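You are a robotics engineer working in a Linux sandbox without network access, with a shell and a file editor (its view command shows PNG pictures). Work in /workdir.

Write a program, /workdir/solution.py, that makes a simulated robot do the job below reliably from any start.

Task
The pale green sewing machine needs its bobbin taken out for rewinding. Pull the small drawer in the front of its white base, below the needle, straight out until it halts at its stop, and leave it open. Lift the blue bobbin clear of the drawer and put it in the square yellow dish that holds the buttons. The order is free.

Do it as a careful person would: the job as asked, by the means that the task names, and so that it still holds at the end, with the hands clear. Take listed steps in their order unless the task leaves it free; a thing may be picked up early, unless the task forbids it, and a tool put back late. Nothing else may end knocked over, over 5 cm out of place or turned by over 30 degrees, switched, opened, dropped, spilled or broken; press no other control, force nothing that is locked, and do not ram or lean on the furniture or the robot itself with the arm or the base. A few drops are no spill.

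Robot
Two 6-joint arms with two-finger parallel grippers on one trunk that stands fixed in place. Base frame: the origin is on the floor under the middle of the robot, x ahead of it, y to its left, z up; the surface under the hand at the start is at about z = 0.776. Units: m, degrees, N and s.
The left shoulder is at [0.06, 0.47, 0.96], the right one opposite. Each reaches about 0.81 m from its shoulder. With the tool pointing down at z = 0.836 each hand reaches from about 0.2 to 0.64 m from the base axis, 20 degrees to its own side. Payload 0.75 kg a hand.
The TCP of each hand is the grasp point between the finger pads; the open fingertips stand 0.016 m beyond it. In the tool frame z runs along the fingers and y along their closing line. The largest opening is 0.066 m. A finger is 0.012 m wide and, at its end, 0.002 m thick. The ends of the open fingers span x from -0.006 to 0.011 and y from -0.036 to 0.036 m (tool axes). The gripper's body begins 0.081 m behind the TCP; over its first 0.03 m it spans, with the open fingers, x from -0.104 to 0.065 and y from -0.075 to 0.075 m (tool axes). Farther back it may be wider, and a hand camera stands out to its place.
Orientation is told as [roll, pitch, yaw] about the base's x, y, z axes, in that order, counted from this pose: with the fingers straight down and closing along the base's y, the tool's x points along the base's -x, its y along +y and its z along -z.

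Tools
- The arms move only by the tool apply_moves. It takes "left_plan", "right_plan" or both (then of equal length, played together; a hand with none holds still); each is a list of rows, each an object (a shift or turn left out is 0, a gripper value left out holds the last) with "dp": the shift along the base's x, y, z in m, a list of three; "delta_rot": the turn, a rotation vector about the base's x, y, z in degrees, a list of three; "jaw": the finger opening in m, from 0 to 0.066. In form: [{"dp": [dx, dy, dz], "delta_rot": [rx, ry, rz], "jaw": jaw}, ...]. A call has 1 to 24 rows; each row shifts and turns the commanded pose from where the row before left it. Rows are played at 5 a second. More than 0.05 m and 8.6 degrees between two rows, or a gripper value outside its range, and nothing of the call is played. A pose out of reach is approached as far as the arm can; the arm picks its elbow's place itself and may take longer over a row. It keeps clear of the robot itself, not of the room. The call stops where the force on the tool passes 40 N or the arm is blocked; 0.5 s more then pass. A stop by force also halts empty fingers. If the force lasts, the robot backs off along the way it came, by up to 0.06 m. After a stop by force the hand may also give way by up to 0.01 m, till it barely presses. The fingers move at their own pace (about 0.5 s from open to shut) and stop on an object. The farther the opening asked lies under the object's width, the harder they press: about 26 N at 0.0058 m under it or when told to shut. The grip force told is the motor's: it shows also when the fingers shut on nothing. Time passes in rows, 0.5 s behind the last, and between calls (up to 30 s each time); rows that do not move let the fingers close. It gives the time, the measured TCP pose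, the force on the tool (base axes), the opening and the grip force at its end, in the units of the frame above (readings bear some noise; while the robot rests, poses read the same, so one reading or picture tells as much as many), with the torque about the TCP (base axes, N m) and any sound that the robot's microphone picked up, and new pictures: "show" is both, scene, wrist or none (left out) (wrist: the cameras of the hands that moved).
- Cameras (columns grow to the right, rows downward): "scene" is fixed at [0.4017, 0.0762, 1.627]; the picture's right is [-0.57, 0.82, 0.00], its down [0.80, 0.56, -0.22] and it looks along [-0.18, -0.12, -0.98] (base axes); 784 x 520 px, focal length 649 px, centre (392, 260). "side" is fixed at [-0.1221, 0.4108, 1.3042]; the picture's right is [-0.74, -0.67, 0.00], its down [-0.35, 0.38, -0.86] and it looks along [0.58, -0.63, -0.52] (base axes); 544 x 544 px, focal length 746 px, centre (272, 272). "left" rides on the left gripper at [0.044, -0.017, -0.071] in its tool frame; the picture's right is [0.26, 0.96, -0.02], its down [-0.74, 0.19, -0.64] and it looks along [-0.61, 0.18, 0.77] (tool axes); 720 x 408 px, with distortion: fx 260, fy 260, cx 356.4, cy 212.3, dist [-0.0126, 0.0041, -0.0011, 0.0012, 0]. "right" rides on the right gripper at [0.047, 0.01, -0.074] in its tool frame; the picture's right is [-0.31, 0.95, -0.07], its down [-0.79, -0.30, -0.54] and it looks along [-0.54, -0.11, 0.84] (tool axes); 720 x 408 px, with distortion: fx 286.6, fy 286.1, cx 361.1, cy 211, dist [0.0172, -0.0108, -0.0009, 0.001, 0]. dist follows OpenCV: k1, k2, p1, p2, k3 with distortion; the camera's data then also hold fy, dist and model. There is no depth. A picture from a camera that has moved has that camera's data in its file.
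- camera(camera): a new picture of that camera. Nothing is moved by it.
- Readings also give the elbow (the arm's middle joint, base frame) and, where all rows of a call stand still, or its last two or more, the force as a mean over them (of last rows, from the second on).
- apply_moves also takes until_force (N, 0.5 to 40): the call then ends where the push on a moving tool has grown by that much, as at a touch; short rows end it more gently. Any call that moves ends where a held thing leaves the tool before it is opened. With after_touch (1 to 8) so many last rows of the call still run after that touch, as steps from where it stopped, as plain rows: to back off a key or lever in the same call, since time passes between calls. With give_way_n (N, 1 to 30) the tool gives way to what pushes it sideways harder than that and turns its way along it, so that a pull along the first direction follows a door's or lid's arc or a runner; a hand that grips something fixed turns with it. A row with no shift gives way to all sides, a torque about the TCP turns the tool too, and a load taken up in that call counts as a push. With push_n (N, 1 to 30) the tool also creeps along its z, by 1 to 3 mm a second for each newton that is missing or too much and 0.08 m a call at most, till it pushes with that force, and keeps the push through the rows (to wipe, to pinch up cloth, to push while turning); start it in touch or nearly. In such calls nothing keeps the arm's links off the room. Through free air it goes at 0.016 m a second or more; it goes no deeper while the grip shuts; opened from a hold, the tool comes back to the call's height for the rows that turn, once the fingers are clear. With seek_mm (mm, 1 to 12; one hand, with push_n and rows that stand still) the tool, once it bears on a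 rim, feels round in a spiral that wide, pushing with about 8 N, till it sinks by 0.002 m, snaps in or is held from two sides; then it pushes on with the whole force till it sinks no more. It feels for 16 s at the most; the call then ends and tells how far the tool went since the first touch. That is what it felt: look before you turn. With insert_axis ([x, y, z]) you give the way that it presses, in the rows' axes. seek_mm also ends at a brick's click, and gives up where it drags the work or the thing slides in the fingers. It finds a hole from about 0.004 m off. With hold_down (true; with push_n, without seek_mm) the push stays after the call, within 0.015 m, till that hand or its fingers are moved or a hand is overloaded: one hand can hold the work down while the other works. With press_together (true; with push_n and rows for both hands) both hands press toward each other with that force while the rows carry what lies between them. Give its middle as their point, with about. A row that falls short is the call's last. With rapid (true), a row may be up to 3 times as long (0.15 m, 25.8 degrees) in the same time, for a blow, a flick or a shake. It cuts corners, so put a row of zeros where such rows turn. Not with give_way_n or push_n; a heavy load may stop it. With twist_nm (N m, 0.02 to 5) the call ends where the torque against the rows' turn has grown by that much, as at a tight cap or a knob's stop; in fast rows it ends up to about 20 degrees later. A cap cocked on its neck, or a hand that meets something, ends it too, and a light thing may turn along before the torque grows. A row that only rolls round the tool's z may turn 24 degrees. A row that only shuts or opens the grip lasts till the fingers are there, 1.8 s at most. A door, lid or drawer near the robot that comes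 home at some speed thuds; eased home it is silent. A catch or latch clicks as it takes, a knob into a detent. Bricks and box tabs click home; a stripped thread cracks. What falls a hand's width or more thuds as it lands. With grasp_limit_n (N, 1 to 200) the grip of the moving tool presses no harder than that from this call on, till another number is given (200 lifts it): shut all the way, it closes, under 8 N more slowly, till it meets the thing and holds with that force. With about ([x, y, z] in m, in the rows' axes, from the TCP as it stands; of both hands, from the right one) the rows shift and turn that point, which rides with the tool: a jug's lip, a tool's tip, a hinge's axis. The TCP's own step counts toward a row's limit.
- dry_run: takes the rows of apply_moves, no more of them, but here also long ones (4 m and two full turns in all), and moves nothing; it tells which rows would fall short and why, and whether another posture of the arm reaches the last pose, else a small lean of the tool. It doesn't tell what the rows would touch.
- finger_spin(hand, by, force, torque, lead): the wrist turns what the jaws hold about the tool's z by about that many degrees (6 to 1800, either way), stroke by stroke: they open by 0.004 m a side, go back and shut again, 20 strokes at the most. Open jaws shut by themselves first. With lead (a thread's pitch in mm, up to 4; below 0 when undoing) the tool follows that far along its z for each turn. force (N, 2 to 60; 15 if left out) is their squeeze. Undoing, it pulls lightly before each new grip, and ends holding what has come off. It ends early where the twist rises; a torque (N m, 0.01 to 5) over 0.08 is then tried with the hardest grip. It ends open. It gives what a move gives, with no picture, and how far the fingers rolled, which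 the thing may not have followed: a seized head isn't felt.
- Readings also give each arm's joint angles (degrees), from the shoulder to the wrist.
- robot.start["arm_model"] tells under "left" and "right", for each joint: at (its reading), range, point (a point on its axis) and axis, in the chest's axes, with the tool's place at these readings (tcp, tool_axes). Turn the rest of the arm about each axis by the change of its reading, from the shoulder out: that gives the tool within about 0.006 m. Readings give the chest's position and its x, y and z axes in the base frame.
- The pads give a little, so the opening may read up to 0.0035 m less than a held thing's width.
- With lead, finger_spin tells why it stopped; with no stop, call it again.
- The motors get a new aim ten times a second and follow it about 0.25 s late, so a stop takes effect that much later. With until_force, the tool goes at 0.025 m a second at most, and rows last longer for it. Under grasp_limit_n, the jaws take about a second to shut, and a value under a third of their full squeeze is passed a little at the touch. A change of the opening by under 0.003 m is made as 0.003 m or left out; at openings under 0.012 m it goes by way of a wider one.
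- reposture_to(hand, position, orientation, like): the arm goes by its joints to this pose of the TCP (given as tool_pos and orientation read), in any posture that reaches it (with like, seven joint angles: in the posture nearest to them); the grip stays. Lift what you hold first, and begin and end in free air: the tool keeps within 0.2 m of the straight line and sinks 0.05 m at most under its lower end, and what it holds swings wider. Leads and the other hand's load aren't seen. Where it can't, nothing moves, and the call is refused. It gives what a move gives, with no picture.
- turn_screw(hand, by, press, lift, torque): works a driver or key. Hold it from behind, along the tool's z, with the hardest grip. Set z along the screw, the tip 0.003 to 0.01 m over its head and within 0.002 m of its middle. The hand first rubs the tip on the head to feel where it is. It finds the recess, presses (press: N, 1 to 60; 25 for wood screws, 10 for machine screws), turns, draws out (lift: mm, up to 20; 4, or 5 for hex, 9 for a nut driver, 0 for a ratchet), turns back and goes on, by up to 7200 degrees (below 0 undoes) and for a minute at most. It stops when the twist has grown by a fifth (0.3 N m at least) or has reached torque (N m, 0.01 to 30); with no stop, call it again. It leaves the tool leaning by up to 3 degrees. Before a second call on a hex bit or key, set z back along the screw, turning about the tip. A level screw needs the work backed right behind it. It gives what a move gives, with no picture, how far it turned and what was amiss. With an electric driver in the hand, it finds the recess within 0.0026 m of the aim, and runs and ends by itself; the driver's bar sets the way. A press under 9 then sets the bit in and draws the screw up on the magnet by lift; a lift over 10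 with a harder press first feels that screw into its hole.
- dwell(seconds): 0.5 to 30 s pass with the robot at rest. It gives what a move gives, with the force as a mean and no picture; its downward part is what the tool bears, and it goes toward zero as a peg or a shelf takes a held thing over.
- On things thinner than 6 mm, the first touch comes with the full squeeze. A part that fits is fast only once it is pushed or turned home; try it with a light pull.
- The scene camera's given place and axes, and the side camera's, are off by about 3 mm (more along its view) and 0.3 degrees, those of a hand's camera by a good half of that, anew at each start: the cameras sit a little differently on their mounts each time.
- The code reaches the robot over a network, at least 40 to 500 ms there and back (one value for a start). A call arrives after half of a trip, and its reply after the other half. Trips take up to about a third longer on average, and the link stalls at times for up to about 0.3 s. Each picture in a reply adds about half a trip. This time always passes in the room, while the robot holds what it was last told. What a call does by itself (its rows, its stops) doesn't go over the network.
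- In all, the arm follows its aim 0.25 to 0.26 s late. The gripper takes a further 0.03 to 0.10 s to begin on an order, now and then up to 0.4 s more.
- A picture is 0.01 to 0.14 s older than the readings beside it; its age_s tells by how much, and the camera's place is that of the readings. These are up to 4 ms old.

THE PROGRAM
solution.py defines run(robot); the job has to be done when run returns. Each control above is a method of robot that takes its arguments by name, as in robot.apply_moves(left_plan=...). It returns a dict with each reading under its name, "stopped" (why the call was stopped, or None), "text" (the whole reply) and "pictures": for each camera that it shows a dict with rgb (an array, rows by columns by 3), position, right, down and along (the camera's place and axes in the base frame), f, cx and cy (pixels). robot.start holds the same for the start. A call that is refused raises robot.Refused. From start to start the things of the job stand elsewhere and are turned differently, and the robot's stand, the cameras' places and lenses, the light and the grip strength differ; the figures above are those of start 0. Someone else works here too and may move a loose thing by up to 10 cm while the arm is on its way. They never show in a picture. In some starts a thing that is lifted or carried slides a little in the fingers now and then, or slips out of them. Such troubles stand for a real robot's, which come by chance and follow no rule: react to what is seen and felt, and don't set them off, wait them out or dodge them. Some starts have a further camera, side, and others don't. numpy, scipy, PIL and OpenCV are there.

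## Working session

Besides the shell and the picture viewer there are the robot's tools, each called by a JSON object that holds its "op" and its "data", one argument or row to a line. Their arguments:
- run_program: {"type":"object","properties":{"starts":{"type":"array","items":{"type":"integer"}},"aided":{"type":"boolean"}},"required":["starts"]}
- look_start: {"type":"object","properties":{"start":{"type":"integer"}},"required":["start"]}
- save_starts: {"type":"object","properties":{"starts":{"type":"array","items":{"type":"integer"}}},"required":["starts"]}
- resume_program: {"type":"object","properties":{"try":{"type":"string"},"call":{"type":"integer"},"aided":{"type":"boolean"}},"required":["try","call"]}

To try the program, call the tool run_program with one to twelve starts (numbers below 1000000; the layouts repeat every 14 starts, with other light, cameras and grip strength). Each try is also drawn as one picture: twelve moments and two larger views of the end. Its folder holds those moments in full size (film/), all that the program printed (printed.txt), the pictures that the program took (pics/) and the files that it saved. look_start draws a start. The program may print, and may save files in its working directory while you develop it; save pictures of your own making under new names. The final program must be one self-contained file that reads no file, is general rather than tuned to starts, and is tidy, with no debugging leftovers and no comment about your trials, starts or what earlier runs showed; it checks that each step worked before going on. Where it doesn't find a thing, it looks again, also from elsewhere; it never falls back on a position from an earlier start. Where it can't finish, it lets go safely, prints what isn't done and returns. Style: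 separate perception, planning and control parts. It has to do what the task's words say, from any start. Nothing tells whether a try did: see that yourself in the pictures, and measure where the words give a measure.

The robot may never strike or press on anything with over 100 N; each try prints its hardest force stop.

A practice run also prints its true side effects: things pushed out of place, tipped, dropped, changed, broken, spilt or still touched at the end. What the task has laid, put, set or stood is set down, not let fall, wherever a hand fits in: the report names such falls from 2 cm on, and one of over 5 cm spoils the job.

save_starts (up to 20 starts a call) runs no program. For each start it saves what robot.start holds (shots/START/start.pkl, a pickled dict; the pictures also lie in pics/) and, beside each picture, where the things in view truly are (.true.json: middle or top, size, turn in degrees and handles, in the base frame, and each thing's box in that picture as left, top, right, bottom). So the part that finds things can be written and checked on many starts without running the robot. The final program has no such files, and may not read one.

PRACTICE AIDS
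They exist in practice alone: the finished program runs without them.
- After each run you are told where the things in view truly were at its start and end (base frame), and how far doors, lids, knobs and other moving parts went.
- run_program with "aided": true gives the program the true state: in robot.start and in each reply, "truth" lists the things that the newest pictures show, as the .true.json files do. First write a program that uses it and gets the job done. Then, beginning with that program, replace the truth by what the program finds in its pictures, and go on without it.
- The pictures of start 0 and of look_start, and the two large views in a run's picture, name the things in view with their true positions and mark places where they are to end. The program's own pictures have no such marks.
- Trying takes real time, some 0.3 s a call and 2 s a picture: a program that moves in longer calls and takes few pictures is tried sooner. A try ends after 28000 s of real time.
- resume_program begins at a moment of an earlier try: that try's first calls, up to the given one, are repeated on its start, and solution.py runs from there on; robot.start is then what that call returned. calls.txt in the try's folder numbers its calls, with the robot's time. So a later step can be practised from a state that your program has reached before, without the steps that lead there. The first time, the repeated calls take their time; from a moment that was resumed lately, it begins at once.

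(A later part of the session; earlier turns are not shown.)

```bash
cd /workdir && cat dev/src/50_kin.py dev/src/60_plan.py
```

```text
# --------------------------------------------------------------------------------------
# Planning
# --------------------------------------------------------------------------------------

class Kinematics:
    """One arm in the base frame: waist, shoulder, elbow and a wrist of three crossing axes."""

    JOINTS = [0, 1, 3, 4, 5, 6]

    def __init__(self, start, hand):
        model = start["arm_model"][hand]
        chest = pose(start["chest position"], np.array(start["chest axes"], float).T)
        self.home = np.radians(model["at"])[self.JOINTS]
        self.limits = np.radians(model["range"])[self.JOINTS]
        self.pivots = apply(chest, np.array(model["point"])[self.JOINTS])
        self.axes = unit(np.array(model["axis"])[self.JOINTS] @ chest[:3, :3].T)
        axes = Rotation.from_matrix(np.array(model["tool_axes"]).T).as_matrix()
        self.tool = chest @ pose(model["tcp"], axes)
        self.shoulder, elbow, self.wrist = self.pivots[[1, 2, 4]]
        self.upper, self.lower = (np.linalg.norm(elbow - end) for end in (self.shoulder, self.wrist))
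        self.wrist_in_tool = apply(inverse(self.tool), self.wrist)

    def links(self, joints):
        """How each link has moved from its home pose."""
        moves = [np.eye(4)]
        for axis, pivot, angle in zip(self.axes, self.pivots, joints - self.home):
            rotation = turn(axis * angle)
            moves.append(moves[-1] @ pose(pivot - rotation @ pivot, rotation))
        return moves[1:]

    def forward(self, joints):
        return self.links(joints)[-1] @ self.tool

    def _triangle(self, wrist):
        """Heading, rise of the upper arm, angle inside the elbow, and share of the full reach."""
        arm = wrist - self.shoulder
        stretch = np.linalg.norm(arm, axis=-1) / (self.upper + self.lower)
        length = np.clip(stretch, 0.1, 0.9999) * (self.upper + self.lower)
        rise = np.arctan2(arm[..., 2], np.hypot(arm[..., 0], arm[..., 1])) + np.arccos(
            (self.upper ** 2 + length ** 2 - self.lower ** 2) / (2 * self.upper * length))
        bend = np.arccos((self.upper ** 2 + self.lower ** 2 - length ** 2)
                         / (2 * self.upper * self.lower))
        return np.stack([np.arctan2(arm[..., 1], arm[..., 0]), rise, bend], -1), stretch

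    def solve(self, tools):
        """Joint angles for an array of tool poses, and the share of the full reach they take."""
        rotations = tools[:, :3, :3]
        angles, stretch = self._triangle(tools[:, :3, 3] + rotations @ self.wrist_in_tool)
        raising = np.cross(self.wrist - self.shoulder, UP)
        signs = np.sign([self.axes[0] @ UP, self.axes[1] @ raising, self.axes[2] @ raising])
        change = (angles - self._triangle(self.wrist)[0]) * signs
        waist, shoulder, elbow = (Rotation.from_rotvec(change[:, i:i + 1] * self.axes[i])
                                  for i in range(3))
        roll, bend, spin = self.axes[3:]
        bent = turn(bend * self.home[4])
        basis = np.array([roll, bend, np.cross(roll, bend)])
        rest = (waist * shoulder * elbow).inv().as_matrix() @ rotations @ self.tool[:3, :3].T @ bent
        wrist = Rotation.from_matrix(basis @ rest @ basis.T).as_euler("XYX")
        wrist = wrist * [1, 1, np.sign(spin @ bent @ roll)] + self.home[3:] * [1, 0, 1]
        return np.c_[self.home[:3] + change, (wrist + np.pi) % (2 * np.pi) - np.pi], stretch

    def within_limits(self, joints, margin):
        return ((joints > self.limits[:, 0] + margin) & (joints < self.limits[:, 1] - margin)).all(-1)


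class Bearing:
    """Relates a hand's pose as its motors read it to its true pose in the machine frame."""

    def __init__(self, kinematics, machine):
        self.machine = machine
        self.wrist = pose(kinematics.wrist_in_tool)
        self.error = np.zeros(6)

    def true(self, read):
        return inverse(self.machine) @ nudged(read @ self.wrist, self.error) @ inverse(self.wrist)

    def read(self, true):
        """The readings that belong to one true pose or an array of them."""
        wrists = self.machine @ true @ self.wrist
        wrists[..., :3, 3] -= self.error[:3]
        wrists[..., :3, :3] = turn(-self.error[3:]) @ wrists[..., :3, :3]
        return wrists @ inverse(self.wrist)

    def fix(self, true, read):
        self.error = difference(self.machine @ true @ self.wrist, read @ self.wrist)


def attitudes(headings, pitches, rolls):
    """Tool rotations for all combinations of the angles, given in degrees, and the angles.

    At zero the fingers point down and close along y. A positive pitch swings them about
    their closing line, away from the camera; a roll tips the closing line itself.
    """
    angles = grid(headings, pitches, rolls).astype(float)
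    rotations = Rotation.from_euler("ZXY", angles[:, [0, 2, 1]] * [1, 1, -1], degrees=True)
    return rotations.as_matrix() @ POINTING_DOWN, angles.T


def placed(rotations, tool_point, place):
    """Tool poses with these rotations that bring a point of the tool to a place."""
    tools = np.tile(np.eye(4), (len(rotations), 1, 1))
    tools[:, :3, :3] = rotations
    tools[:, :3, 3] = place - rotations @ tool_point
    return tools


def raised(tools, height):
    return pose(UP * height) @ tools


def carried(tools, cloud):
    """Where a cloud of tool points lies for each of the tool poses."""
    return cloud @ tools[:, :3, :3].transpose(0, 2, 1) + tools[:, None, :3, 3]


def turn_angles(tools, tool):
    """How far each of the poses is turned against another."""
    trace = np.einsum("nij,ij->n", tools[:, :3, :3], tool[:3, :3])
    return np.arccos(np.clip((trace - 1) / 2, -1, 1))


def finger_ends(jaw):
    return np.vstack([finger_points(side, jaw, 0, *grid([0, 1], [0, 1]).T) for side in (-1, 1)])


def finger_cloud(jaw):
    rim = np.array([(0, 0), (1, 0), (0, 0.5), (1, 0.5), (0, 1), (0.33, 1), (0.67, 1), (1, 1)])
    back = np.r_[np.arange(0, 15, 1.5), np.arange(15, 50, 2.5), 55, 62][:, None] * MM
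    return np.vstack([points.reshape(-1, 3) for side in (-1, 1) for points in
                      (finger_points(side, jaw, back, *rim.T), finger_knuckle(side, jaw))])


def body_cloud(mount):
    blocks = HAND_BLOCKS + [mount[:3, 3] + mm((-8, -12, -22), (22, 12, 8))]
    clouds = [grid(*(np.linspace(low, high, int((high - low) / 0.026) + 2) for low, high in block.T))
              for block in blocks]
    return np.vstack([cloud[box_distance(cloud, block) > -1e-6]
                      for cloud, block in zip(clouds, blocks)])


def gap_to(boxes, tools, cloud):
    """For each tool pose, the least distance (up to 3 cm) from the tool's cloud to the boxes."""
    points = carried(tools, cloud).astype(np.float32)
    gap = np.full(len(tools), 30 * MM)
    low, high = points.min(1), points.max(1)
    for box in boxes:
        near = np.maximum(box[0] - high, low - box[1]).max(1) < gap
        if near.any():
            gap[near] = np.minimum(gap[near], box_distance(points[near], np.float32(box)).min(1))
    return gap


@dataclass
class Grip:
    """A tool pose at which to shut the fingers, from which opening, and on what width."""
    tool: np.ndarray
    jaw: float
    width: float
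    merit: float


class Planner:
    """Chooses poses and ways for one hand that it can reach without touching anything.

    Merits are counted like millimetres of clearance.
    """

    def __init__(self, kinematics, bearing, mount, scene):
        self.kinematics, self.bearing, self.mount, self.scene = kinematics, bearing, mount, scene
        self.body = body_cloud(mount)

    def strain(self, tools):
        """Zero for poses that the arm takes with ease, infinite for those it can't take."""
        joints, stretch = self.kinematics.solve(self.bearing.read(tools))
        able = (stretch < 0.98) & self.kinematics.within_limits(joints, 8 * DEG)
        cost = 5 * ramp(stretch, 0.9, 0.98) ** 2 + 5 * ramp(joints[:, 4], 30 * DEG, 12 * DEG)
        return np.where(able & (joints[:, 4] > 12 * DEG), cost, np.inf)

    def gap(self, tools, cloud, handle=True):
        """The clearance between a cloud of tool points and what stands on the table."""
        drawer = [PLATE] + walls(TRAY, TRAY_INSIDE) + [HANDLE] * handle
        gap = gap_to(MACHINE + FITTINGS + [drawn(box, self.scene.extension) for box in drawer],
                     tools, cloud)
        dish = self.scene.dish
        if dish:
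            gap = np.minimum(gap, gap_to(walls(dish.outside, dish.inside),
                                         inverse(dish.frame) @ tools, cloud))
        return gap

    def body_gap(self, tools):
        return np.min([self.gap(tools, self.body), carried(tools, self.body)[..., 2].min(1),
                       gap_to([TRUNK], self.bearing.read(tools), self.body) - 10 * MM], 0)

    def unseen(self, eyes, points):
        """For each eye, the share of the points that the machine hides from it."""
        return hidden(eyes[:, None], points, self.scene.screens()).mean(1)

    def choose(self, tools, merit, offsets, finger_merit):
        """The best of the poses, and its merit; the hand must also fit at the offsets from it."""
        merit = merit - np.max([self.strain(pose(offset) @ tools) for offset in offsets], 0)
        order = np.argsort(-merit)[:min(np.isfinite(merit).sum(), 1200)]
        if not len(order):
            return None, -np.inf
        tools, merit = tools[order], merit[order]
        room = np.min([self.body_gap(pose(offset) @ tools) for offset in offsets], 0)
        merit = np.where(room > 5 * MM, merit - 6 * ramp(room, 15 * MM, 5 * MM), -np.inf)
        merit = merit + finger_merit(tools)
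        return (tools[merit.argmax()] if np.isfinite(merit.max()) else None), merit.max()

    def handle_grip(self, by_its_bar):
        """A grip across the handle's two legs, or a firmer one with a finger behind its bar."""
        handle = drawn(HANDLE, self.scene.extension)
        if by_its_bar:
            width, jaw = 5 * MM, 17 * MM
            rotations, (_, pitch, roll) = attitudes([-90, 90], range(-50, 51, 5), range(-24, 25, 3))
            tools = placed(rotations, PAD, [handle[0, 0] + width / 2, 0, 23 * MM])
            merit = -0.03 * np.abs(pitch) - 0.1 * np.abs(roll)
        else:
            width, jaw = 2 * handle[1, 1], 62 * MM
            rotations, (_, pitch, roll) = attitudes([0], range(20, 56, 5), range(-15, 16, 3))
            tools = placed(rotations, TIP - mm(5, 0, 0), [handle[1, 0] - 6 * MM, 0, 20 * MM])
            merit = -0.1 * np.abs(pitch - 30) - 0.4 * np.abs(roll)
        pulled = OUTWARD * (DRAWER_TRAVEL - self.scene.extension + 15 * MM)
        tool, merit = self.choose(
            tools, merit, [UP * 0, UP * 20 * MM, pulled],
            lambda some: np.minimum(self.gap(some, finger_cloud(jaw), handle=False) / MM - 5, 0))
        return Grip(tool, jaw, width, merit)

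    def bobbin_grip(self, bobbin):
        """The grip that leaves the open fingers most room and from which the dish is in reach.

        Next to a wall of the tray the fingers may first get no deeper than that wall's rim.
        """
        top = 2 * bobbin.middle[2] - self.scene.floor(bobbin.middle)
        in_tray = self.scene.in_tray(bobbin.middle)
        if bobbin.upright:
            ways = [(np.arange(-180, 180, 7.5), 2 * BOBBIN_RADIUS)]
            depths = [(6 * MM, 0), (1.5 * MM, -3)][:1 + in_tray]
        else:
            along = np.degrees(np.arctan2(bobbin.axis[1], bobbin.axis[0]))
            headings = grid([along, along + 180], [-10, 0, 10]).sum(1)
            ways = [(headings, 2 * BOBBIN_RADIUS), (headings + 90, BOBBIN_HEIGHT)]
            depths = [(13 * MM, 0), (9.5 * MM, -3)]
        grips = []
        for (headings, width), (depth, merit) in itertools.product(ways, depths):
            rotations, (_, pitch, roll) = attitudes(headings, range(-45, 46, 5), range(-15, 16, 5))
            jaw = width + 8 * MM
            fingers = finger_cloud(jaw)
            tools = placed(rotations, PAD, bobbin.middle)
            ends = carried(tools, finger_ends(jaw)).reshape(-1, 2, 4, 3)
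            tools[:, 2, 3] += top - depth - ends[..., 2].min(2).max(1)
            astride = ramp(np.abs(ends[..., 1]).min(2).max(1), 22 * MM, TRAY[1, 1]) * in_tray
            eyes = (raised(tools, 25 * MM) @ self.mount)[:, :3, 3]
            blind = self.unseen(eyes, bobbin.middle + circle(4) * 6 * MM + UP * 5 * MM)
            merit = merit - (pitch / 30) ** 2 - (roll / 8) ** 2 - 6 * astride - 8 * blind
            tool, merit = self.choose(
                tools, merit - self.dish_strain(rotations), [UP * -4 * MM, UP * 40 * MM],
                lambda some: np.interp(self.gap(some, fingers) / MM, [-1.2, 0, 2, 6], [-16, -7, -3, 0]))
            if tool is not None:
                jaw += np.clip(self.gap(tool[None], fingers)[0] - 2.5 * MM, -2 * MM, 8 * MM)
                tool = raised(tool, min(depth - 6 * MM, 0))
            grips.append(Grip(tool, jaw, width, merit))
        return max(grips, key=lambda grip: grip.merit)

    def seat(self, grip, bobbin):
        """The shift that takes the loosely enclosed bobbin to where the fingers can go deep."""
        lowest = apply(grip.tool, finger_ends(grip.width))[:, 2].min()
        spare = max(lowest - self.scene.floor(bobbin.middle) - 1.5 * MM, 0)
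        aside, down = grid(np.arange(-8, 9) * MM, np.linspace(0, spare, 4)).T
        shifts = np.outer(aside, unit(grip.tool[:3, 1] * [1, 1, 0])) - np.outer(down, UP)
        gap = self.gap(np.array([shifted(grip.tool, shift) for shift in shifts]),
                       finger_cloud(grip.width + CAGE_PLAY))
        return shifts[np.argmax(4 * np.minimum(gap, 1.5 * MM) + down - 0.3 * np.abs(aside))]

    def dish_strain(self, rotations):
        """A cost for grips whose lean would not do for reaching the dish."""
        if not self.scene.dish:
            return 0.0
        lean = np.arccos(np.clip(-rotations[:, 2, 2], -1, 1)) + 16 * DEG
        arm = apply(self.scene.frame, self.scene.dish.middle + UP * 50 * MM) - self.kinematics.shoulder
        hand = np.linalg.norm(PAD - self.kinematics.wrist_in_tool)
        reach = np.hypot(np.hypot(*arm[:2]) - hand * np.sin(lean), arm[2] + hand * np.cos(lean))
        return np.maximum(reach / (self.kinematics.upper + self.kinematics.lower) - 0.9, 0) * 100

    def release_pose(self, tool, held, place):
        """The pose that sets the held bobbin (given in the tool frame) on a place, or None."""
        spin, lean_x, lean_y = grid(np.arange(-180, 180, 10), *[[-24, -12, 0, 12, 24]] * 2).T
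        turns = Rotation.from_euler("zxy", np.c_[spin, lean_x, lean_y], degrees=True).as_matrix()
        rotations = turns @ tool[:3, :3]
        upright = np.abs(rotations @ held.axis)[:, 2]
        depth = upright * BOBBIN_HEIGHT / 2 + np.sqrt(1.000001 - upright ** 2) * BOBBIN_RADIUS
        tools = placed(rotations, held.middle, place + np.outer(depth, UP))
        fingers = finger_cloud(30 * MM)
        merit = -np.abs(spin) / 40 - np.hypot(lean_x, lean_y) / 3
        merit[carried(tools, finger_ends(20 * MM))[..., 2].min(1) < place[2] - 2 * MM] = -np.inf
        return self.choose(tools, merit, [UP * 0, UP * 45 * MM],
                           lambda some: np.minimum(self.gap(some, fingers) / MM - 8, 0))[0]

    def viewpoint(self, tool, points, distance, earlier=()):
        """A pose from which the camera sees the points, away from earlier eyes; or None."""
        rotations, _ = attitudes(range(-180, 180, 15), range(-50, 51, 10), range(-30, 31, 15))
        sight = unit(TIP - mm(8, 0, 0) - self.mount[:3, 3])
        tools = placed(rotations, self.mount[:3, 3] + distance * sight, points.mean(0))
        eyes = (tools @ self.mount)[:, :3, 3]
        slant = np.arccos(np.clip(-(rotations @ sight)[:, 2], -1, 1))
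        merit = (-np.abs(slant - 25 * DEG) / (8 * DEG) - 20 * self.unseen(eyes, points)
                 - 2 * turn_angles(tools, tool))
        for eye in earlier:
            merit -= 8 * ramp(np.linalg.norm(eyes - eye, axis=1), 0.5 * distance, 0)
        merit[(tools @ np.r_[TIP, 1])[:, 2] < 60 * MM] = -np.inf
        return self.choose(
            tools, merit, [UP * 0],
            lambda some: np.where(self.gap(some, finger_cloud(JAW_OPEN)) > 14 * MM, 0, -np.inf))[0]

    def line(self, start, goal, shares):
        """Poses along a straight line, turning as the joints would."""
        ends = self.kinematics.solve(self.bearing.read(np.array([start, goal])))[0]
        tools = np.array([self.bearing.true(self.kinematics.forward(ends[0] + s * (ends[1] - ends[0])))
                          for s in shares])
        return placed(tools[:, :3, :3], PAD, np.outer(1 - shares, apply(start, PAD))
                      + np.outer(shares, apply(goal, PAD)))

    def route(self, start, goal, fingers):
        """The corners of the shortest roomy way between two poses in free air, or None."""
        def room(tools):
            return np.minimum(self.gap(tools, fingers), self.body_gap(tools))

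        needed = min(0.8 * room(np.array([start, goal])).min(), 12 * MM)
        detours = grid(mm(0, 15, -40, -90), [0], mm(0, 12, 30, 70, 130))
        halfway = self.line(start, goal, np.array([0.5]))[0]
        for detour in detours[np.argsort(np.linalg.norm(detours, axis=1))]:
            for corners in ([shifted(halfway, detour), goal], [shifted(goal, detour), goal],
                            [shifted(start, detour), goal],
                            [shifted(start, detour), shifted(goal, detour), goal]):
                tools = np.vstack([self.line(a, b, np.linspace(0.04, 1, 25))
                                   for a, b in zip([start] + corners, corners)])
                joints, stretch = self.kinematics.solve(self.bearing.read(tools))
                if (stretch.max() < 0.99 and self.kinematics.within_limits(joints, 3 * DEG).all()
                        and np.abs(np.diff(joints, axis=0)).max() < 25 * DEG
                        and room(tools).min() >= needed):
                    return corners
        return None
```

```bash
cd /workdir && cat dev/src/70_arm.py dev/src/80_job.py; cat dev/rec.py dev/build.sh
```

```text
# --------------------------------------------------------------------------------------
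# Control
# --------------------------------------------------------------------------------------

class Arm:
    """Drives one arm by its motor readings, making up for the friction in its joints."""

    def __init__(self, robot, name):
        self.robot, self.name = robot, name
        self.kinematics = Kinematics(robot.start, name)
        # How far each joint's command must lead it to turn it down (row 0) or up (row 1).
        self.lead = np.radians([[-0.2, -2.4, -0.8, -0.2, -0.3, -0.2], [0.2, -0.2, 0, 0.2, 0.3, 0.2]])
        self.note(robot.start)
        self.command = self.tool

    def note(self, reply):
        angles = Rotation.from_euler("xyz", reply[self.name + "_orientation"], degrees=True)
        self.tool = pose(reply[self.name + "_tool_pos"], angles.as_matrix() @ POINTING_DOWN)
        self.joints = self.joints_for(self.tool)
        self.jaw = reply[self.name + "_gripper_width"]

    def joints_for(self, tool):
        return self.kinematics.solve(tool[None])[0][0]

    def hulls(self):
        """Corner points of convex shapes that cover the arm and its hand, in the base frame."""
        cube = grid(*[[-1, 1]] * 3)
        links = self.kinematics.links(self.joints)
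        shoulder, elbow, wrist = (apply(links[i], self.kinematics.pivots[i]) + cube * size
                                  for i, size in zip((1, 2, 4), mm(60, 50, 35)))
        blocks = [grid(*block.T) for block in HAND_BLOCKS] + hand_hulls(self.jaw)
        return [np.vstack([shoulder, elbow]), np.vstack([elbow, wrist])] + [
            apply(self.tool, (block[:, None] + cube * 6 * MM).reshape(-1, 3)) for block in blocks]

    def _call(self, control, **arguments):
        try:
            reply = control(**arguments)
        except self.robot.Refused as refusal:
            raise Trouble(f"a move was refused: {refusal}") from None
        self.note(reply)
        if reply["stopped"]:
            self.command = self.tool
            raise Stopped(reply["stopped"])

    def reposture(self, tool):
        """Goes by the joints to a pose, which is then exactly the robot's commanded one."""
        angles = Rotation.from_matrix(tool[:3, :3] @ POINTING_DOWN).as_euler("xyz", degrees=True)
        self._call(self.robot.reposture_to, hand=self.name, position=tool[:3, 3].tolist(),
                   orientation=angles.tolist(),
                   like=np.insert(np.degrees(self.joints_for(tool)), 2, 0).tolist())
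        self.command = tool

    def send(self, commands, jaw=None):
        """Plays commanded tool poses, one a row."""
        for first in range(0, len(commands), 24):
            batch = commands[first:first + 24]
            steps = [difference(to, start) for start, to in zip([self.command] + batch, batch)]
            grip = {} if jaw is None else {"jaw": float(np.clip(jaw, 0, JAW_OPEN))}
            self._call(self.robot.apply_moves, **{self.name + "_plan": [
                {"dp": step[:3].tolist(), "delta_rot": np.degrees(step[3:]).tolist(), **grip}
                for step in steps]})
            self.command = batch[-1]

    def follow(self, path, jaw=None, free=True):
        """Goes along joint angles, one set a row. In free air it learns the joints' friction."""
        start = self.joints
        lead = self.joints_for(self.command) - start
        path = np.vstack([start, path])
        commands = []
        for row, joints in enumerate(path):
            ahead = path[min(row + 2, len(path) - 1)] - path[max(row - 2, 0)]
            wanted = np.where(ahead > 0, self.lead[1], self.lead[0])
            share = ramp(np.abs(ahead), 0.01 * DEG, 0.08 * DEG) * (0.8 if row == 0 else 1)
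            lead = np.clip(lead + share * (wanted - lead), *self.lead)
            commands.append(self.kinematics.forward(joints + lead))
        self.send(commands + commands[-1:], jaw)
        if free:
            lag = self.joints_for(self.command) - self.joints
            slid = (self.joints - start) * np.sign(ahead) > 0.2 * DEG
            stuck = (path[-1] - self.joints) * np.sign(ahead) > 0.08 * DEG
            for joint in np.flatnonzero((np.abs(ahead) > 0.08 * DEG) & (slid | stuck)):
                side = int(ahead[joint] > 0)
                self.lead[side, joint] += 0.5 * np.clip(lag[joint] - self.lead[side, joint], -DEG, DEG)
            self.lead.sort(0)

    def urge(self, offset, rows=2):
        """Shifts the command alone, which presses the harder the less the hand can follow."""
        self.send([shifted(self.command, offset * min(row / (rows - 1), 1))
                   for row in range(1, rows + 1)])

    def slacken(self):
        """Stops pushing: brings each joint's command to the middle of its friction."""
        self.send([self.kinematics.forward(self.joints + self.lead.mean(0))])

    def set_jaw(self, jaw):
        self.send([self.command] * 3, jaw)


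class Hand:
    """One hand, steered in the machine frame with the help of its camera."""

    def __init__(self, arm, mount, scene):
        self.arm, self.mount, self.scene = arm, mount, scene
        self.bearing = Bearing(arm.kinematics, scene.frame)
        self.planner = Planner(arm.kinematics, self.bearing, mount, scene)
        self.last_fix = None

    @property
    def tool(self):
        return self.bearing.true(self.arm.tool)

    def picture(self):
        view = View(take_picture(self.arm.robot, self.arm.name), self.tool @ self.mount)
        for hull in hand_hulls(self.arm.jaw):
            view.mask_out(hull, self.mount)
        return view

    def take_bearings(self, view, drawer_moved=False):
        """Learns the hand's true pose and the drawer's extension, if the view shows the drawer."""
        shift, twist = 15 * MM, 4 * DEG
        if self.last_fix is not None:
            step = difference(self.tool, self.last_fix)
            doubt = min(0.2 + 2 * np.linalg.norm(step[:3]) + 0.3 * np.linalg.norm(step[3:]), 0.8)
            shift, twist = doubt * shift, doubt * twist
        if drawer_moved:
            extension = register(view, np.linspace(0, DRAWER_TRAVEL, 7), (shift, twist, 4 * MM))
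        else:
            extension = register(view, [self.scene.extension], (shift, twist, 1 * MM))
        if extension is None:
            return False
        self.scene.extension = max(extension, 0.0)
        self.bearing.fix(view.frame @ inverse(self.mount), self.arm.tool)
        self.last_fix = self.tool
        return True

    def miss(self, goal):
        """How far the finger pads are from where the goal pose has them."""
        return apply(self.tool, PAD) - apply(goal, PAD)

    def go(self, goal, pace=6 * MM, jaw=None, free=True):
        """Moves straight to a pose, by at most about pace a row, easing in at the end."""
        ends, stretch = self.arm.kinematics.solve(self.bearing.read(goal[None]))
        if stretch[0] > 0.995 or not self.arm.kinematics.within_limits(ends[0], DEG):
            raise Trouble("a pose is out of reach")
        rows = 2 + int(max(np.linalg.norm(self.miss(goal)) / pace,
                           np.linalg.norm(ends[0] - self.arm.joints) / (3.5 * DEG)))
        shares = np.sin(np.arange(1, rows + 1) / rows * np.pi / 2)
        path = self.arm.kinematics.solve(self.bearing.read(self.planner.line(self.tool, goal, shares)))
        self.arm.follow(path[0], jaw, free)

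    def settle(self, goal, tolerance=1.2 * MM):
        """Goes to a pose in free air and corrects until it is reached."""
        for _ in range(4):
            if np.linalg.norm(self.miss(goal) * [1, 1, 0.5]) < tolerance:
                return
            self.go(goal)

    def travel(self, goal, jaw=None, load=None):
        """Moves between places in free air, around whatever is in the way."""
        if goal is None:
            raise Trouble("no clear pose is in reach")
        clouds = [finger_cloud(opening) for opening in (self.arm.jaw, jaw) if opening is not None]
        corners = self.planner.route(self.tool, goal, np.vstack(clouds + [load] * (load is not None)))
        if corners is None:
            raise Trouble("no clear way was found")
        for corner in corners:
            self.go(corner, 15 * MM, jaw)
        if np.linalg.norm(self.miss(goal)) > 15 * MM:
            raise Trouble("the hand did not arrive")

    def rise(self, height):
        """Lifts the hand straight up until its fingertips are that high above the table."""
        missing = height - apply(self.tool, finger_ends(self.arm.jaw))[:, 2].min()
        if missing > 2 * MM:
            self.go(raised(self.tool, missing), free=False)

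    def feel_along(self, step, most, halts):
        """Urges the hand on, step by step, until it halts that often in a row; True if it did."""
        halted = 0
        for _ in range(most):
            before = self.tool
            self.arm.urge(step)
            halted = halted + 1 if self.miss(before) @ step < 0.35 * step @ step else 0
            if halted >= halts():
                return True
        return False


def take_picture(robot, camera):
    return robot.camera(camera=camera)["pictures"][camera]


# --------------------------------------------------------------------------------------
# The job
# --------------------------------------------------------------------------------------

class Job:
    """The steps of the task, each checked and, where it went wrong, taken again."""

    ATTEMPTS = 12
    CLEAR_HEIGHT = 70 * MM

    def __init__(self, robot):
        self.robot = robot
        self.arms = [Arm(robot, name) for name in ("left", "right")]
        self.fixed_cameras = [name for name in ("scene", "side") if name in robot.start["pictures"]]
        self.scene, self.hands, self.hand = None, [], None
        self.drawer_open = self.bobbin_placed = False

    def perform(self):
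        self.survey()
        for _ in range(self.ATTEMPTS):
            try:
                if not self.drawer_open:
                    self.open_drawer()
                if not self.bobbin_placed:
                    self.move_bobbin()
                self.inspect_drawer()
                return
            except Trouble as trouble:
                print(f"Setback: {trouble}")
                self.back_off()

    def undone(self):
        return [text for done, text in ((self.drawer_open, "the drawer is not open to its stop"),
                                        (self.bobbin_placed, "the bobbin is not in the dish"))
                if not done]

    # ---- getting in and out of the way

    def park(self, arm):
        """Draws a hand back and swings it aside, out of the way of cameras and other hand."""
        side = np.sign(arm.kinematics.shoulder[1])
        beside = self.scene.frame[1, 3] + BASE[int(side > 0), 1] + side * 0.2 if self.scene else side * 0.45
        place = np.array([0.29, side * np.clip(side * beside, 0.14, 0.8), 1.05])
        back = np.array([min(place[0] - arm.tool[0, 3], 0), 0, max(1.0 - arm.tool[2, 3], 0)])
        arm.urge(back, rows=3 + int(np.linalg.norm(back) / (20 * MM)))
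        arm.reposture(pose(place, POINTING_DOWN))

    def dismiss(self):
        if self.hand:
            self.hand.rise(self.CLEAR_HEIGHT)
            self.park(self.hand.arm)
            self.hand = None

    def employ(self, hand):
        """Makes this the working hand: brings it before the drawer, where it takes its bearings."""
        if hand is not self.hand:
            self.dismiss()
            self.hand = hand
            self.look_at_drawer(grid(mm(-30) - self.scene.extension, mm(-20, 20), mm(30)), 0.19)

    def back_off(self):
        self.hand.arm.slacken()
        self.hand.arm.set_jaw(max(self.hand.arm.jaw + 6 * MM, 24 * MM))
        self.hand.rise(self.CLEAR_HEIGHT)
        self.hand.arm.reposture(self.hand.arm.tool)

    # ---- looking

    def fixed_views(self, frame):
        """New pictures from the fixed cameras, posed in a frame, with the arms left out."""
        views = []
        for name in self.fixed_cameras:
            picture = take_picture(self.robot, name)
            views.append(View(picture, inverse(frame) @ camera_pose(picture)))
            for hull in (hull for arm in self.arms for hull in arm.hulls()):
                views[-1].mask_out(hull, camera_pose(picture))
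        return views

    def survey(self):
        """Calibrates the hand cameras, moves the arms aside and finds machine and dish."""
        pictures = self.robot.start["pictures"]
        mounts = [calibrate_mount(pictures[arm.name], inverse(arm.tool) @ camera_pose(pictures[arm.name]),
                                  arm.jaw)[0] for arm in self.arms]
        frame = locate_machine([View(pictures[name], camera_pose(pictures[name]))
                                for name in self.fixed_cameras])
        self.scene = None if frame is None else Scene(frame)
        for arm in self.arms:
            self.park(arm)
        views = self.fixed_views(np.eye(4))
        frame = locate_machine(views)
        if frame is None:
            raise Trouble("the sewing machine was not found")
        for view in views:
            view.frame = inverse(frame) @ view.frame
        self.scene = Scene(frame, dish=surest(map(find_dish, views)))
        self.hands = [Hand(arm, mount, self.scene) for arm, mount in zip(self.arms, mounts)]

    def look_at_drawer(self, points, distance, earlier=()):
        """A view of these points in which the hand has found the drawer."""
        hand, eyes = self.hand, list(earlier)
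        for _ in range(3):
            hand.travel(hand.planner.viewpoint(hand.tool, points, distance, eyes), JAW_OPEN)
            view = hand.picture()
            if hand.take_bearings(view, drawer_moved=True):
                return view
            eyes.append(view.eye)
        raise Trouble("the drawer was not found")

    def inspect_drawer(self, earlier=()):
        """Looks into the drawer and checks that it is out at its stop."""
        view = self.look_at_drawer(grid(mm(-42, -25, -8), mm(-14, 14), mm(27)), 0.155, earlier)
        self.drawer_open = self.scene.extension > DRAWER_TRAVEL - 1.5 * MM
        if not self.drawer_open:
            raise Trouble("the drawer is short of its stop")
        return view

    def look_for_dish(self, view):
        """Finds the dish in the hand's view, or else by the fixed cameras."""
        dish = find_dish(view) or surest(map(find_dish, self.fixed_views(self.scene.frame)))
        if dish is None:
            raise Trouble("the dish was not found")
        self.scene.dish = dish

    # ---- the drawer

    def open_drawer(self):
        opened = Scene(self.scene.frame, DRAWER_TRAVEL, self.scene.dish)
        typical = Bobbin(drawn(TRAY_INSIDE, DRAWER_TRAVEL).mean(0) * [1, 1, 0] + UP * 21 * MM, UP)
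        self.employ(max(self.hands, key=lambda hand: hand.planner.handle_grip(False).merit + Planner(
            hand.arm.kinematics, hand.bearing, hand.mount, opened).bobbin_grip(typical).merit))
        hand = self.hand
        grip = hand.planner.handle_grip(False)
        hand.travel(shifted(grip.tool, mm(-20, 0, 45)), grip.jaw)
        for offset in (mm(-8, 0, 18), mm(0, 0, 0)):
            if not hand.take_bearings(hand.picture()):
                raise Trouble("the handle was lost from sight")
            hand.settle(shifted(grip.tool, offset))
        hand.arm.set_jaw(0)
        if abs(hand.arm.jaw - grip.width) > 4 * MM:
            raise Trouble("the fingers missed the handle")
        stop = shifted(hand.tool, OUTWARD * (DRAWER_TRAVEL - self.scene.extension))
        if hand.miss(stop)[0] > 6 * MM:
            hand.go(shifted(stop, -OUTWARD * 4 * MM), 5 * MM, free=False)
        hand.feel_along(OUTWARD * 2 * MM, 20, lambda: 2 if hand.miss(stop)[0] < 4 * MM else 6)
        self.scene.extension = DRAWER_TRAVEL - max(hand.miss(stop)[0], 0)
        hand.arm.slacken()
        hand.arm.set_jaw(grip.width + 12 * MM)
        hand.go(shifted(hand.tool, mm(-6, 0, 25)), free=False)
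        hand.rise(self.CLEAR_HEIGHT)

    # ---- the bobbin

    def move_bobbin(self):
        view = self.inspect_drawer()
        bobbin = find_bobbin_near(view, self.scene, mm(-25, 0, 0), 22 * MM, needs_thread=False)
        if bobbin is None:
            raise Trouble("the bobbin was not found")
        self.employ(max(self.hands, key=lambda hand: hand.planner.bobbin_grip(bobbin).merit
                        + 2 * (hand is self.hand)))
        self.set_down(self.pick_up(bobbin))

    def pick_up(self, bobbin):
        """Grips the bobbin and lifts it; gives how it sits in the tool frame."""
        hand = self.hand
        grip = hand.planner.bobbin_grip(bobbin)
        if grip.tool is None:
            raise Trouble("the bobbin is out of reach")
        hand.travel(raised(grip.tool, 45 * MM), grip.jaw)
        for height in mm(24, 12, 11):
            view = hand.picture()
            hand.take_bearings(view)
            seen = find_bobbin_near(view, self.scene, bobbin.middle, 8 * MM, needs_thread=False)
            if seen:
                grip.tool, bobbin = shifted(grip.tool, seen.middle - bobbin.middle), seen
            hand.settle(raised(grip.tool, height), 0.9 * MM)
        hand.go(grip.tool, 3 * MM, free=False)
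        hand.picture()
        hand.arm.set_jaw(grip.width + CAGE_PLAY)
        shift = hand.planner.seat(grip, bobbin)
        hand.go(shifted(grip.tool, shift), 3 * MM, free=False)
        hand.arm.set_jaw(0)
        if abs(hand.arm.jaw - grip.width + MM) > 3 * MM:
            raise Trouble("the fingers missed the bobbin")
        held = Bobbin(apply(inverse(hand.tool), bobbin.middle + shift * [1, 1, 0]) * [1, 0, 1],
                      bobbin.axis @ hand.tool[:3, :3])
        hand.go(raised(hand.tool, 35 * MM), 4 * MM, free=False)
        return held

    def set_down(self, held):
        hand = self.hand
        load = held.middle + grid(*[mm(-7, 7)] * 3)
        for _ in range(4):
            spot = self.scene.dish.free_spot
            release = hand.planner.release_pose(hand.tool, held, spot)
            if release is None:
                raise Trouble("the dish is out of reach")
            hand.travel(raised(release, 36 * MM), load=load)
            self.look_for_dish(hand.picture())
            if np.linalg.norm(self.scene.dish.free_spot - spot) < 15 * MM:
                break
        release = shifted(release, self.scene.dish.free_spot - spot)
        hand.go(raised(release, 25 * MM))
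        hand.go(raised(release, 7 * MM), 4 * MM, free=False)
        hand.feel_along(-UP * 2.5 * MM, 8, lambda: 1)
        hand.arm.set_jaw(hand.arm.jaw + 8 * MM)
        hand.rise(45 * MM)
        hand.picture()
        self.bobbin_placed = True


def run(robot):
    job = Job(robot)
    try:
        job.perform()
    except Trouble as trouble:
        print(f"Giving up: {trouble}")
    job.dismiss()
    print("Not done: " + "; ".join(job.undone()) if job.undone() else "Done.")


# ---- dev only: recording and logging
import pickle as _pk, time as _time, traceback as _tb
_LOG=open('log.txt','w'); _REC=[]; _ST={'truth':{},'n':0,'job':None}; _VIEWS=[]
def _p(*a): print('%3d'%_ST['n'],*a,file=_LOG,flush=True)
def _v(x,k=1000): return '('+' '.join('%.1f'%(a*k) for a in x)+')'
def _ang(T):
    if T is None: return 'None'
    a=Rotation.from_matrix(T[:3,:3]@POINTING_DOWN).as_euler('ZXY',degrees=True); return 'h%.0f p%.0f r%.0f'%(a[0],-a[2],a[1])
class _Robot:
    def __init__(s,r): s._r=r; s.start=r.start; s.Refused=r.Refused; s._truth(r.start)
    def _truth(s,r):
        for t in r.get('truth') or []:
            if 'centre' in t and t['name']!='sewing button':
                old=_ST['truth'].get(t['name']); _ST['truth'][t['name']]=t
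                if old and t['name'] not in('fitted bobbin','sewing machine bobbin drawer') and np.linalg.norm(np.subtract(old['centre'],t['centre']))>.004: _p('!! MOVED',t['name'],old['centre'],t['centre'])
    def __getattr__(s,n):
        def f(**k):
            _ST['n']+=1
            try: r=getattr(s._r,n)(**k)
            except s.Refused as e: _p('!! REFUSED',n,e); _REC.append((n,k,str(e))); raise
            _REC.append((n,k,r)); s._truth(r)
            if n!='camera': _ST['last']=r
            if r.get('stopped'): _p('!! STOPPED',r['stopped'])
            odd=[l for l in r['text'].split('\n') if not l.startswith(('left','right','time','chest'))or 'short' in l]
            if odd and n!='camera': _p('!! TEXT',odd)
            return r
        return f
def _wrap(owner,name,after):
    f=owner[name] if isinstance(owner,dict) else getattr(owner,name)
    def g(*a,**k):
        r=f(*a,**k)
        try: after(r,*a,**k)
        except Exception: _p('logerr',name,_tb.format_exc())
        return r
    if isinstance(owner,dict): owner[name]=g
    else: setattr(owner,name,g)
def _trueM():
    T=_ST['truth']
    if 'M' not in _ST:
        REF={'sewing machine':(0.095,-0.1243),'sewing machine start button':(0.037,-0.2443),'sewing machine power switch':(0.030,-0.2993),'sewing machine bobbin winder':(0.107,-0.2593),'sewing machine needle bar':(0.089,0),'sewing machine hand wheel':(0.101,-0.3433),'sewing machine presser foot':(0.110,0.0427)}
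        n=[k for k in REF if k in T]; A=np.array([REF[k] for k in n]); B=np.array([T[k]['centre'][:2] for k in n])
        a=(A-A.mean(0))@[1,1j]; b=(B-B.mean(0))@[1,1j]; th=np.angle((b*a.conj()).sum())
        M=pose([0,0,T['sewing machine']['foot_top_z'][0]],turn(UP*th)); M[:2,3]=B.mean(0)-M[:2,:2]@A.mean(0)
        if 'sewing machine needle bar' not in T: return M
        _ST['M']=M
    return _ST['M']
def _t(name):
    t=_ST['truth'].get(name)
    if not t: return ''
    return 'TRUE '+('%.1f'%(t['now']*1000) if 'now' in t else _v(apply(inverse(_trueM()),t['centre']))+' tilt %s'%t.get('tilt'))
def _force(a): return _v(_ST['last'][a.name+'_ft_force'],1)
_wrap(Hand,'go',lambda r,h,g,*a,**k:_p('  go',h.arm.name[0],_v(apply(g,PAD)),_ang(g),'miss',_v(h.miss(g)),'jaw %.1f'%(h.arm.jaw*1000),'' if k.get('free',True) else 'contact'))
_wrap(Arm,'urge',lambda r,a,o,**k:_p('  urge',_v(o),'->',_v(apply(_ST['job'].hand.tool,PAD)) if _ST['job'].hand else '',_force(a)))
_wrap(Arm,'set_jaw',lambda r,a,j:_p('  jaw %.1f -> %.1f'%(j*1000,a.jaw*1000),_ST['last'][a.name+'_gripper_force'],_v(apply(_ST['job'].hand.tool,PAD)) if _ST['job'].hand else ''))
def _pic(v,h): _ST['before']=h.tool; v.n=_ST['n']; _VIEWS.append((v,dict(n=v.n,exp=v.frame,hand=h.arm.name,jaw=h.arm.jaw,mount=h.mount,truth=dict(_ST['truth']),e=h.scene.extension,dish=h.scene.dish and (h.scene.dish.frame,h.scene.dish.side)))); _p('picture',_t('fitted bobbin'))
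_wrap(Hand,'picture',_pic)
def _fix(vs,j,frame):
    for i,v in enumerate(vs): v.n=_ST['n']-len(vs)+1+i; _VIEWS.append((v,dict(n=v.n,exp=v.frame,hand=j.fixed_cameras[i],truth=dict(_ST['truth']),e=j.scene.extension if j.scene else 0,dish=j.scene and j.scene.dish and (j.scene.dish.frame,j.scene.dish.side))))
_wrap(Job,'fixed_views',_fix)
_wrap(Hand,'take_bearings',lambda r,h,v,**k:_p('bearings',r,'q %.2f'%getattr(v,'quality',-1),'ext %.1f'%(h.scene.extension*1000),_t('sewing machine bobbin drawer'),'jump',_v(h.miss(_ST['before'])),_v(difference(h.tool,_ST['before'])[3:],57.3)))
_b=lambda r: r and '%s %s c%.2f'%(_v(r.middle),'up' if r.upright else _v(r.axis,1),r.certainty)
_wrap(globals(),'find_bobbin_near',lambda r,*a,**k:_p('bobbin',_b(r),_t('fitted bobbin')))
_wrap(globals(),'search_bobbin',lambda r,*a,**k:_p('search',_b(r),_t('fitted bobbin')))
_wrap(globals(),'find_dish',lambda r,*a,**k:_p('dish',r and (_v(r.middle),_v(r.free_spot),'c%.2f'%r.certainty),_t('button saucer')))
_wrap(globals(),'locate_machine',lambda r,*a,**k:_p('machine',None if r is None else (_v(r[:3,3]),'err',_v(difference(r,_trueM())*[1,1,1,.0573,.0573,.0573]) if _ST['truth'] else '')))
for _n in('bobbin_grip','handle_grip'): _wrap(Planner,_n,lambda r,p,*a,_n=_n:_p(_n,'LR'[int(p.kinematics.shoulder[1]<0)],_ang(r.tool),'jaw %.1f merit %.1f'%(r.jaw*1000,r.merit)))
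_wrap(Job,'__init__',lambda r,j,*a:_ST.update(job=j))
_run=run; _print=print
def print(*a,**k):
    if 'file' not in k: _p('>>',*a)
    _print(*a,**k)
def run(robot):
    t=_time.process_time()
    try: _run(_Robot(robot))
    finally:
        _p('cpu %.0f'%(_time.process_time()-t),[np.degrees(a.lead).round(1).tolist() for a in _ST['job'].arms])
        _pk.dump(dict(start=robot.start,rec=_REC,M=_ST.get('M'),views=[dict(d,frame=v.frame,free=np.packbits(v.free>.99,axis=1)) for v,d in _VIEWS]),open('rec.pkl','wb'))
#!/bin/bash
# build.sh [extra files...]: concatenates the parts (and dev-only extras) into solution.py
cd /workdir; cat dev/src/*.py > dev/sol.py; cat dev/sol.py "$@" > solution.py
```

```bash
cd /workdir && cat dev/t_bob2.py dev/ds.py dev/mk_set.py dev/ed.py dev/rv.py; cat dev/t_plan.py; ls runs | tail -30
```

```text
from ds import *
import sol,time
from multiprocessing import Pool
cv2.setNumThreads(1)
IT=[x for x in items() if x[1]['ext']>.04 and x[1]['bob'][2]<.032]
def one(i):
    v,o=IT[i]; S=o['scene']; p=o['bob']; out=[]
    top=p+circle(8)*.005+UP*.006; vis=(v.colours(top)[1]&~hidden(v.eye,top,S.screens())).mean()
    d=find_dish(v,S.dish)
    if d: S.dish=d
    for kind,f in(('tray',lambda:find_bobbin_near(v,S,mm(-24,0,0),24*MM,False)),('dish',lambda:d and find_bobbin_near(v,S,d.middle,55*MM,False)),('blob',lambda:search_bobbin(v,S))):
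        b=f(); there={'tray':S.in_tray(p),'dish':S.in_dish(p) and d is not None,'blob':True}[kind]
        out.append((kind,o['name'],vis*there,b.certainty if b else 0,np.linalg.norm(b.middle-p)*1e3 if b else -1,np.linalg.norm(v.eye-p)*1e3,patch(v,b.middle if b else p),b and b.upright))
    return out
R=sum(Pool(2).map(one,range(len(IT))),[]); ims=[];lab=[]
for k in('tray','dish','blob'):
    r=[x for x in R if x[0]==k]; tp=[x[3] for x in r if 0<=x[4]<14]; fp=sorted([x for x in r if x[4]>=14],key=lambda x:-x[3]); fn=[x for x in r if x[2]>.9 and not(0<=x[4]<14 and x[3]>.5)]
    print(k,'TP',len(tp),np.percentile(tp,[0,10,25,50,90]).round(2),'FP',len(fp),[round(float(x[3]),2) for x in fp[:12]],'weak',len(fn))
    for tag,L in(('FP',fp[:10]),('FN',fn[:14 if k!='blob' else 0])):
        for x in L: ims.append(x[6]); lab.append('%s%s%s %.2f'%(tag,k[0],'' if x[7] else 'L',x[3]))
    print('  FP',[x[1][4:] for x in fp[:10]]); print('  FN',[x[1][4:] for x in fn[:14]])
mont(ims,14,'/workdir/dev/a.png',1,lab)
import sys,pickle; sys.path.insert(0,'/workdir/dev')
from sol import *
from mont import mont
def items(hands='lr'):
    for o in pickle.load(open('/workdir/dev/set.pkl','rb')):
        if o['hand'][0] not in hands: continue
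        v=View(o['pic'],o['frame']); v.free=np.unpackbits(o['free'],axis=1)[:,:v.free.shape[1]].astype(np.float32)
        T=o['T']; iM=inverse(o['M']); d=T['button saucer']
        o['bob']=apply(iM,T['fitted bobbin']['centre']); o['tilt']=T['fitted bobbin'].get('tilt'); o['dishc']=apply(iM,d['centre'])*[1,1,0]
        o['ext']=T['sewing machine bobbin drawer']['now']; o['name']='%s:%s %d'%(o['run'][5:8],o['run'].split('start')[1],o['n'])
        o['scene']=Scene(o['M'],o['ext'],o['dish'] and Dish(*o['dish']))
        yield v,o
def patch(v,p,half=0.022,size=110):
    c=v.project(p[None])[0]; r=half*v.focal[0]/np.linalg.norm(v.eye-p); s=2*r/size
    return cv2.warpAffine(v.rgb[...,::-1],np.array([[s,0,c[0]-r],[0,s,c[1]-r]]),(size,size),flags=cv2.WARP_INVERSE_MAP|cv2.INTER_CUBIC).clip(0,255).astype(np.uint8)
"""collects hand views with truth from runs -> dev/set.pkl (list of dicts)"""
import sys,pickle,glob; sys.path.insert(0,'/workdir/dev')
from rv import *
out=[]
for d in sorted(glob.glob('/workdir/runs/0*_start*/rec.pkl')):
    d=d[9:-8]
    try: R,V=load(d)
    except Exception as e: print(d,e); continue
    if R['M'] is None: continue
    M=R['M']; last=None
    for v in V:
        T=v.l['truth']
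        if 'fitted bobbin' not in T or 'button saucer' not in T: continue
        key=np.r_[v.eye*1000,np.array(T['fitted bobbin']['centre'])*1000]
        if v.l['hand'][0] in 'lr' and any(o['run']==d and np.abs(o['key']-key).max()<9 for o in out): continue
        f=v.frame
        if v.l['hand'][0] not in 'lr': f=inverse(M)@camera_pose(v.pic)
        out.append(dict(run=d,n=v.l['n'],key=key,hand=v.l['hand'],pic=v.pic,frame=f,free=np.packbits(v.free>.99,axis=1),T=T,M=M,e=v.l['e'],jaw=v.l.get('jaw'),dish=v.l['dish'],exp=v.l['exp'],mount=v.l.get('mount')))
pickle.dump(out,open('/workdir/dev/set.pkl','wb')); print(len(out))
def rep(f,a,b,n=1):
    f='/workdir/dev/src/'+f; s=open(f).read(); assert s.count(a)>=1,('missing',a[:60]); assert n==0 or s.count(a)==n,('count',s.count(a),a[:60]); open(f,'w').write(s.replace(a,b))
def between(f,a,b,new):
    f='/workdir/dev/src/'+f; s=open(f).read(); i=s.index(a); j=s.index(b,i+1) if b else len(s); open(f,'w').write(s[:i]+new+s[j:])
"""rv.py RUNDIR [n...] : montage of the run's pictures with overlays"""
import pickle,sys,cv2,glob
sys.path.insert(0,'/workdir/dev')
from mont import mont
from sol import *
from ov3 import dots,wire,crop
def load(d):
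    if not d.startswith('runs'): d=glob.glob('/workdir/runs/%s_start%s'%tuple(d.split(':')))[0]
    R=pickle.load(open(d+'/rec.pkl','rb')); out=[]
    for l in R['views']:
        p=R['rec'][l['n']-1][2]['pictures'][l['hand']]; v=View(p,l['frame']); v.free=np.unpackbits(l['free'],axis=1)[:,:v.free.shape[1]].astype(np.float32); v.l=l; v.pic=p; out.append(v)
    return R,out
if __name__=='__main__':
    ims=[];lab=[]
    for a in sys.argv[2:]:
        d,*ns=a.split(','); R,V=load(d)
        for v in V:
            l=v.l
            if ns and str(l['n']) not in ns: continue
            im=(255*(v.rgb[...,::-1]/255)**.85).astype(np.uint8).copy()
            cv2.drawContours(im,cv2.findContours(np.uint8(v.free<.5),cv2.RETR_LIST,cv2.CHAIN_APPROX_SIMPLE)[0],-1,(255,0,255),1)
            if l['hand'][0] in 'lr': dots(im,v.project(machine_outline(v.eye,l['e']).points),(0,0,255),.8)
            ims.append(cv2.resize(im,None,fx=408/im.shape[0],fy=408/im.shape[0],interpolation=cv2.INTER_AREA)); lab.append('%s %d'%(d,l['n']))
    sc=float(sys.argv[1]); mont(ims,int(2.5/sc),'/workdir/dev/a.png',sc,lab)
import sys,time; sys.path.insert(0,'/workdir/dev')
from tr import *; from sol import *
np.set_printoptions(suppress=True,precision=0,linewidth=200)
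B={0:(26,12),1:(35,-10),2:(24,-2),3:(36,9),4:(17,5),5:(26,14),6:(31,12),7:(31,-11),8:(40,8),9:(20,-1),10:(32,-8),11:(19,7),12:(36,1),13:(43,-3)}
def ang(T):
    if T is None: return None
    a=Rotation.from_matrix(T[:3,:3]@POINTING_DOWN).as_euler('ZXY',degrees=True); return '%4.0f%4.0f%4.0f'%(a[0],-a[2],a[1])
for s in range(14):
    T=truth(s); d=start(s); M=frame(T); S=T['button saucer']; c=apply(inverse(M),S['centre'])*[1,1,0]
    for h in('left','right'):
        sc=Scene(M,0,Dish(pose(c,M[:3,:3].T@turn(UP*S['yaw']*DEG)),S['size'][0]))
        K=Kinematics(d,h); A=Arm.__new__(Arm); A.hand=h; A.kinematics=K; A.note(d)
        P=Planner(K,Bearing(K,M),inverse(A.tool)@camera_pose(d['pictures'][h]),sc); t=time.time()
        g=P.handle_grip(False); g2=P.handle_grip(True); sc.extension=.055
        b=Bobbin(mm(B[s][0]-55,B[s][1],21),UP); G=P.bobbin_grip(b); o='%2d %s B %s %5.1f'%(s,h[0],ang(G.tool),G.merit)
        if G.tool is not None:
            held=Bobbin(apply(inverse(G.tool),b.middle),G.tool[2,:3]); R=P.release_pose(G.tool,held,c+UP*DISH_FLOOR)
            V=P.viewpoint(G.tool,grid(mm(-44,-25,-6),mm(-15,15),mm(27)),.15)
            o+=' seat %s'%(P.seat(G,b)/MM)+' jaw %.1f gap %.1f body %.0f | R %s | V %s'%(G.jaw/MM,P.gap(G.tool[None],finger_cloud(G.jaw))[0]/MM,P.body_gap(G.tool[None])[0]/MM,ang(R),ang(V))
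            if R is not None: r=P.route(raised(G.tool,.035),raised(R,.036),finger_cloud(.02)); o+=' route %s'%(r and len(r))
        print(o,'%.1fs'%(time.time()-t))
002_start0
003_start0
006_start0
006_start1
006_start3
007_start0
008_start0
009_start2
010_start0
010_start1
010_start10
010_start11
010_start12
010_start3
010_start4
010_start5
010_start6
010_start7
010_start8
010_start9
```

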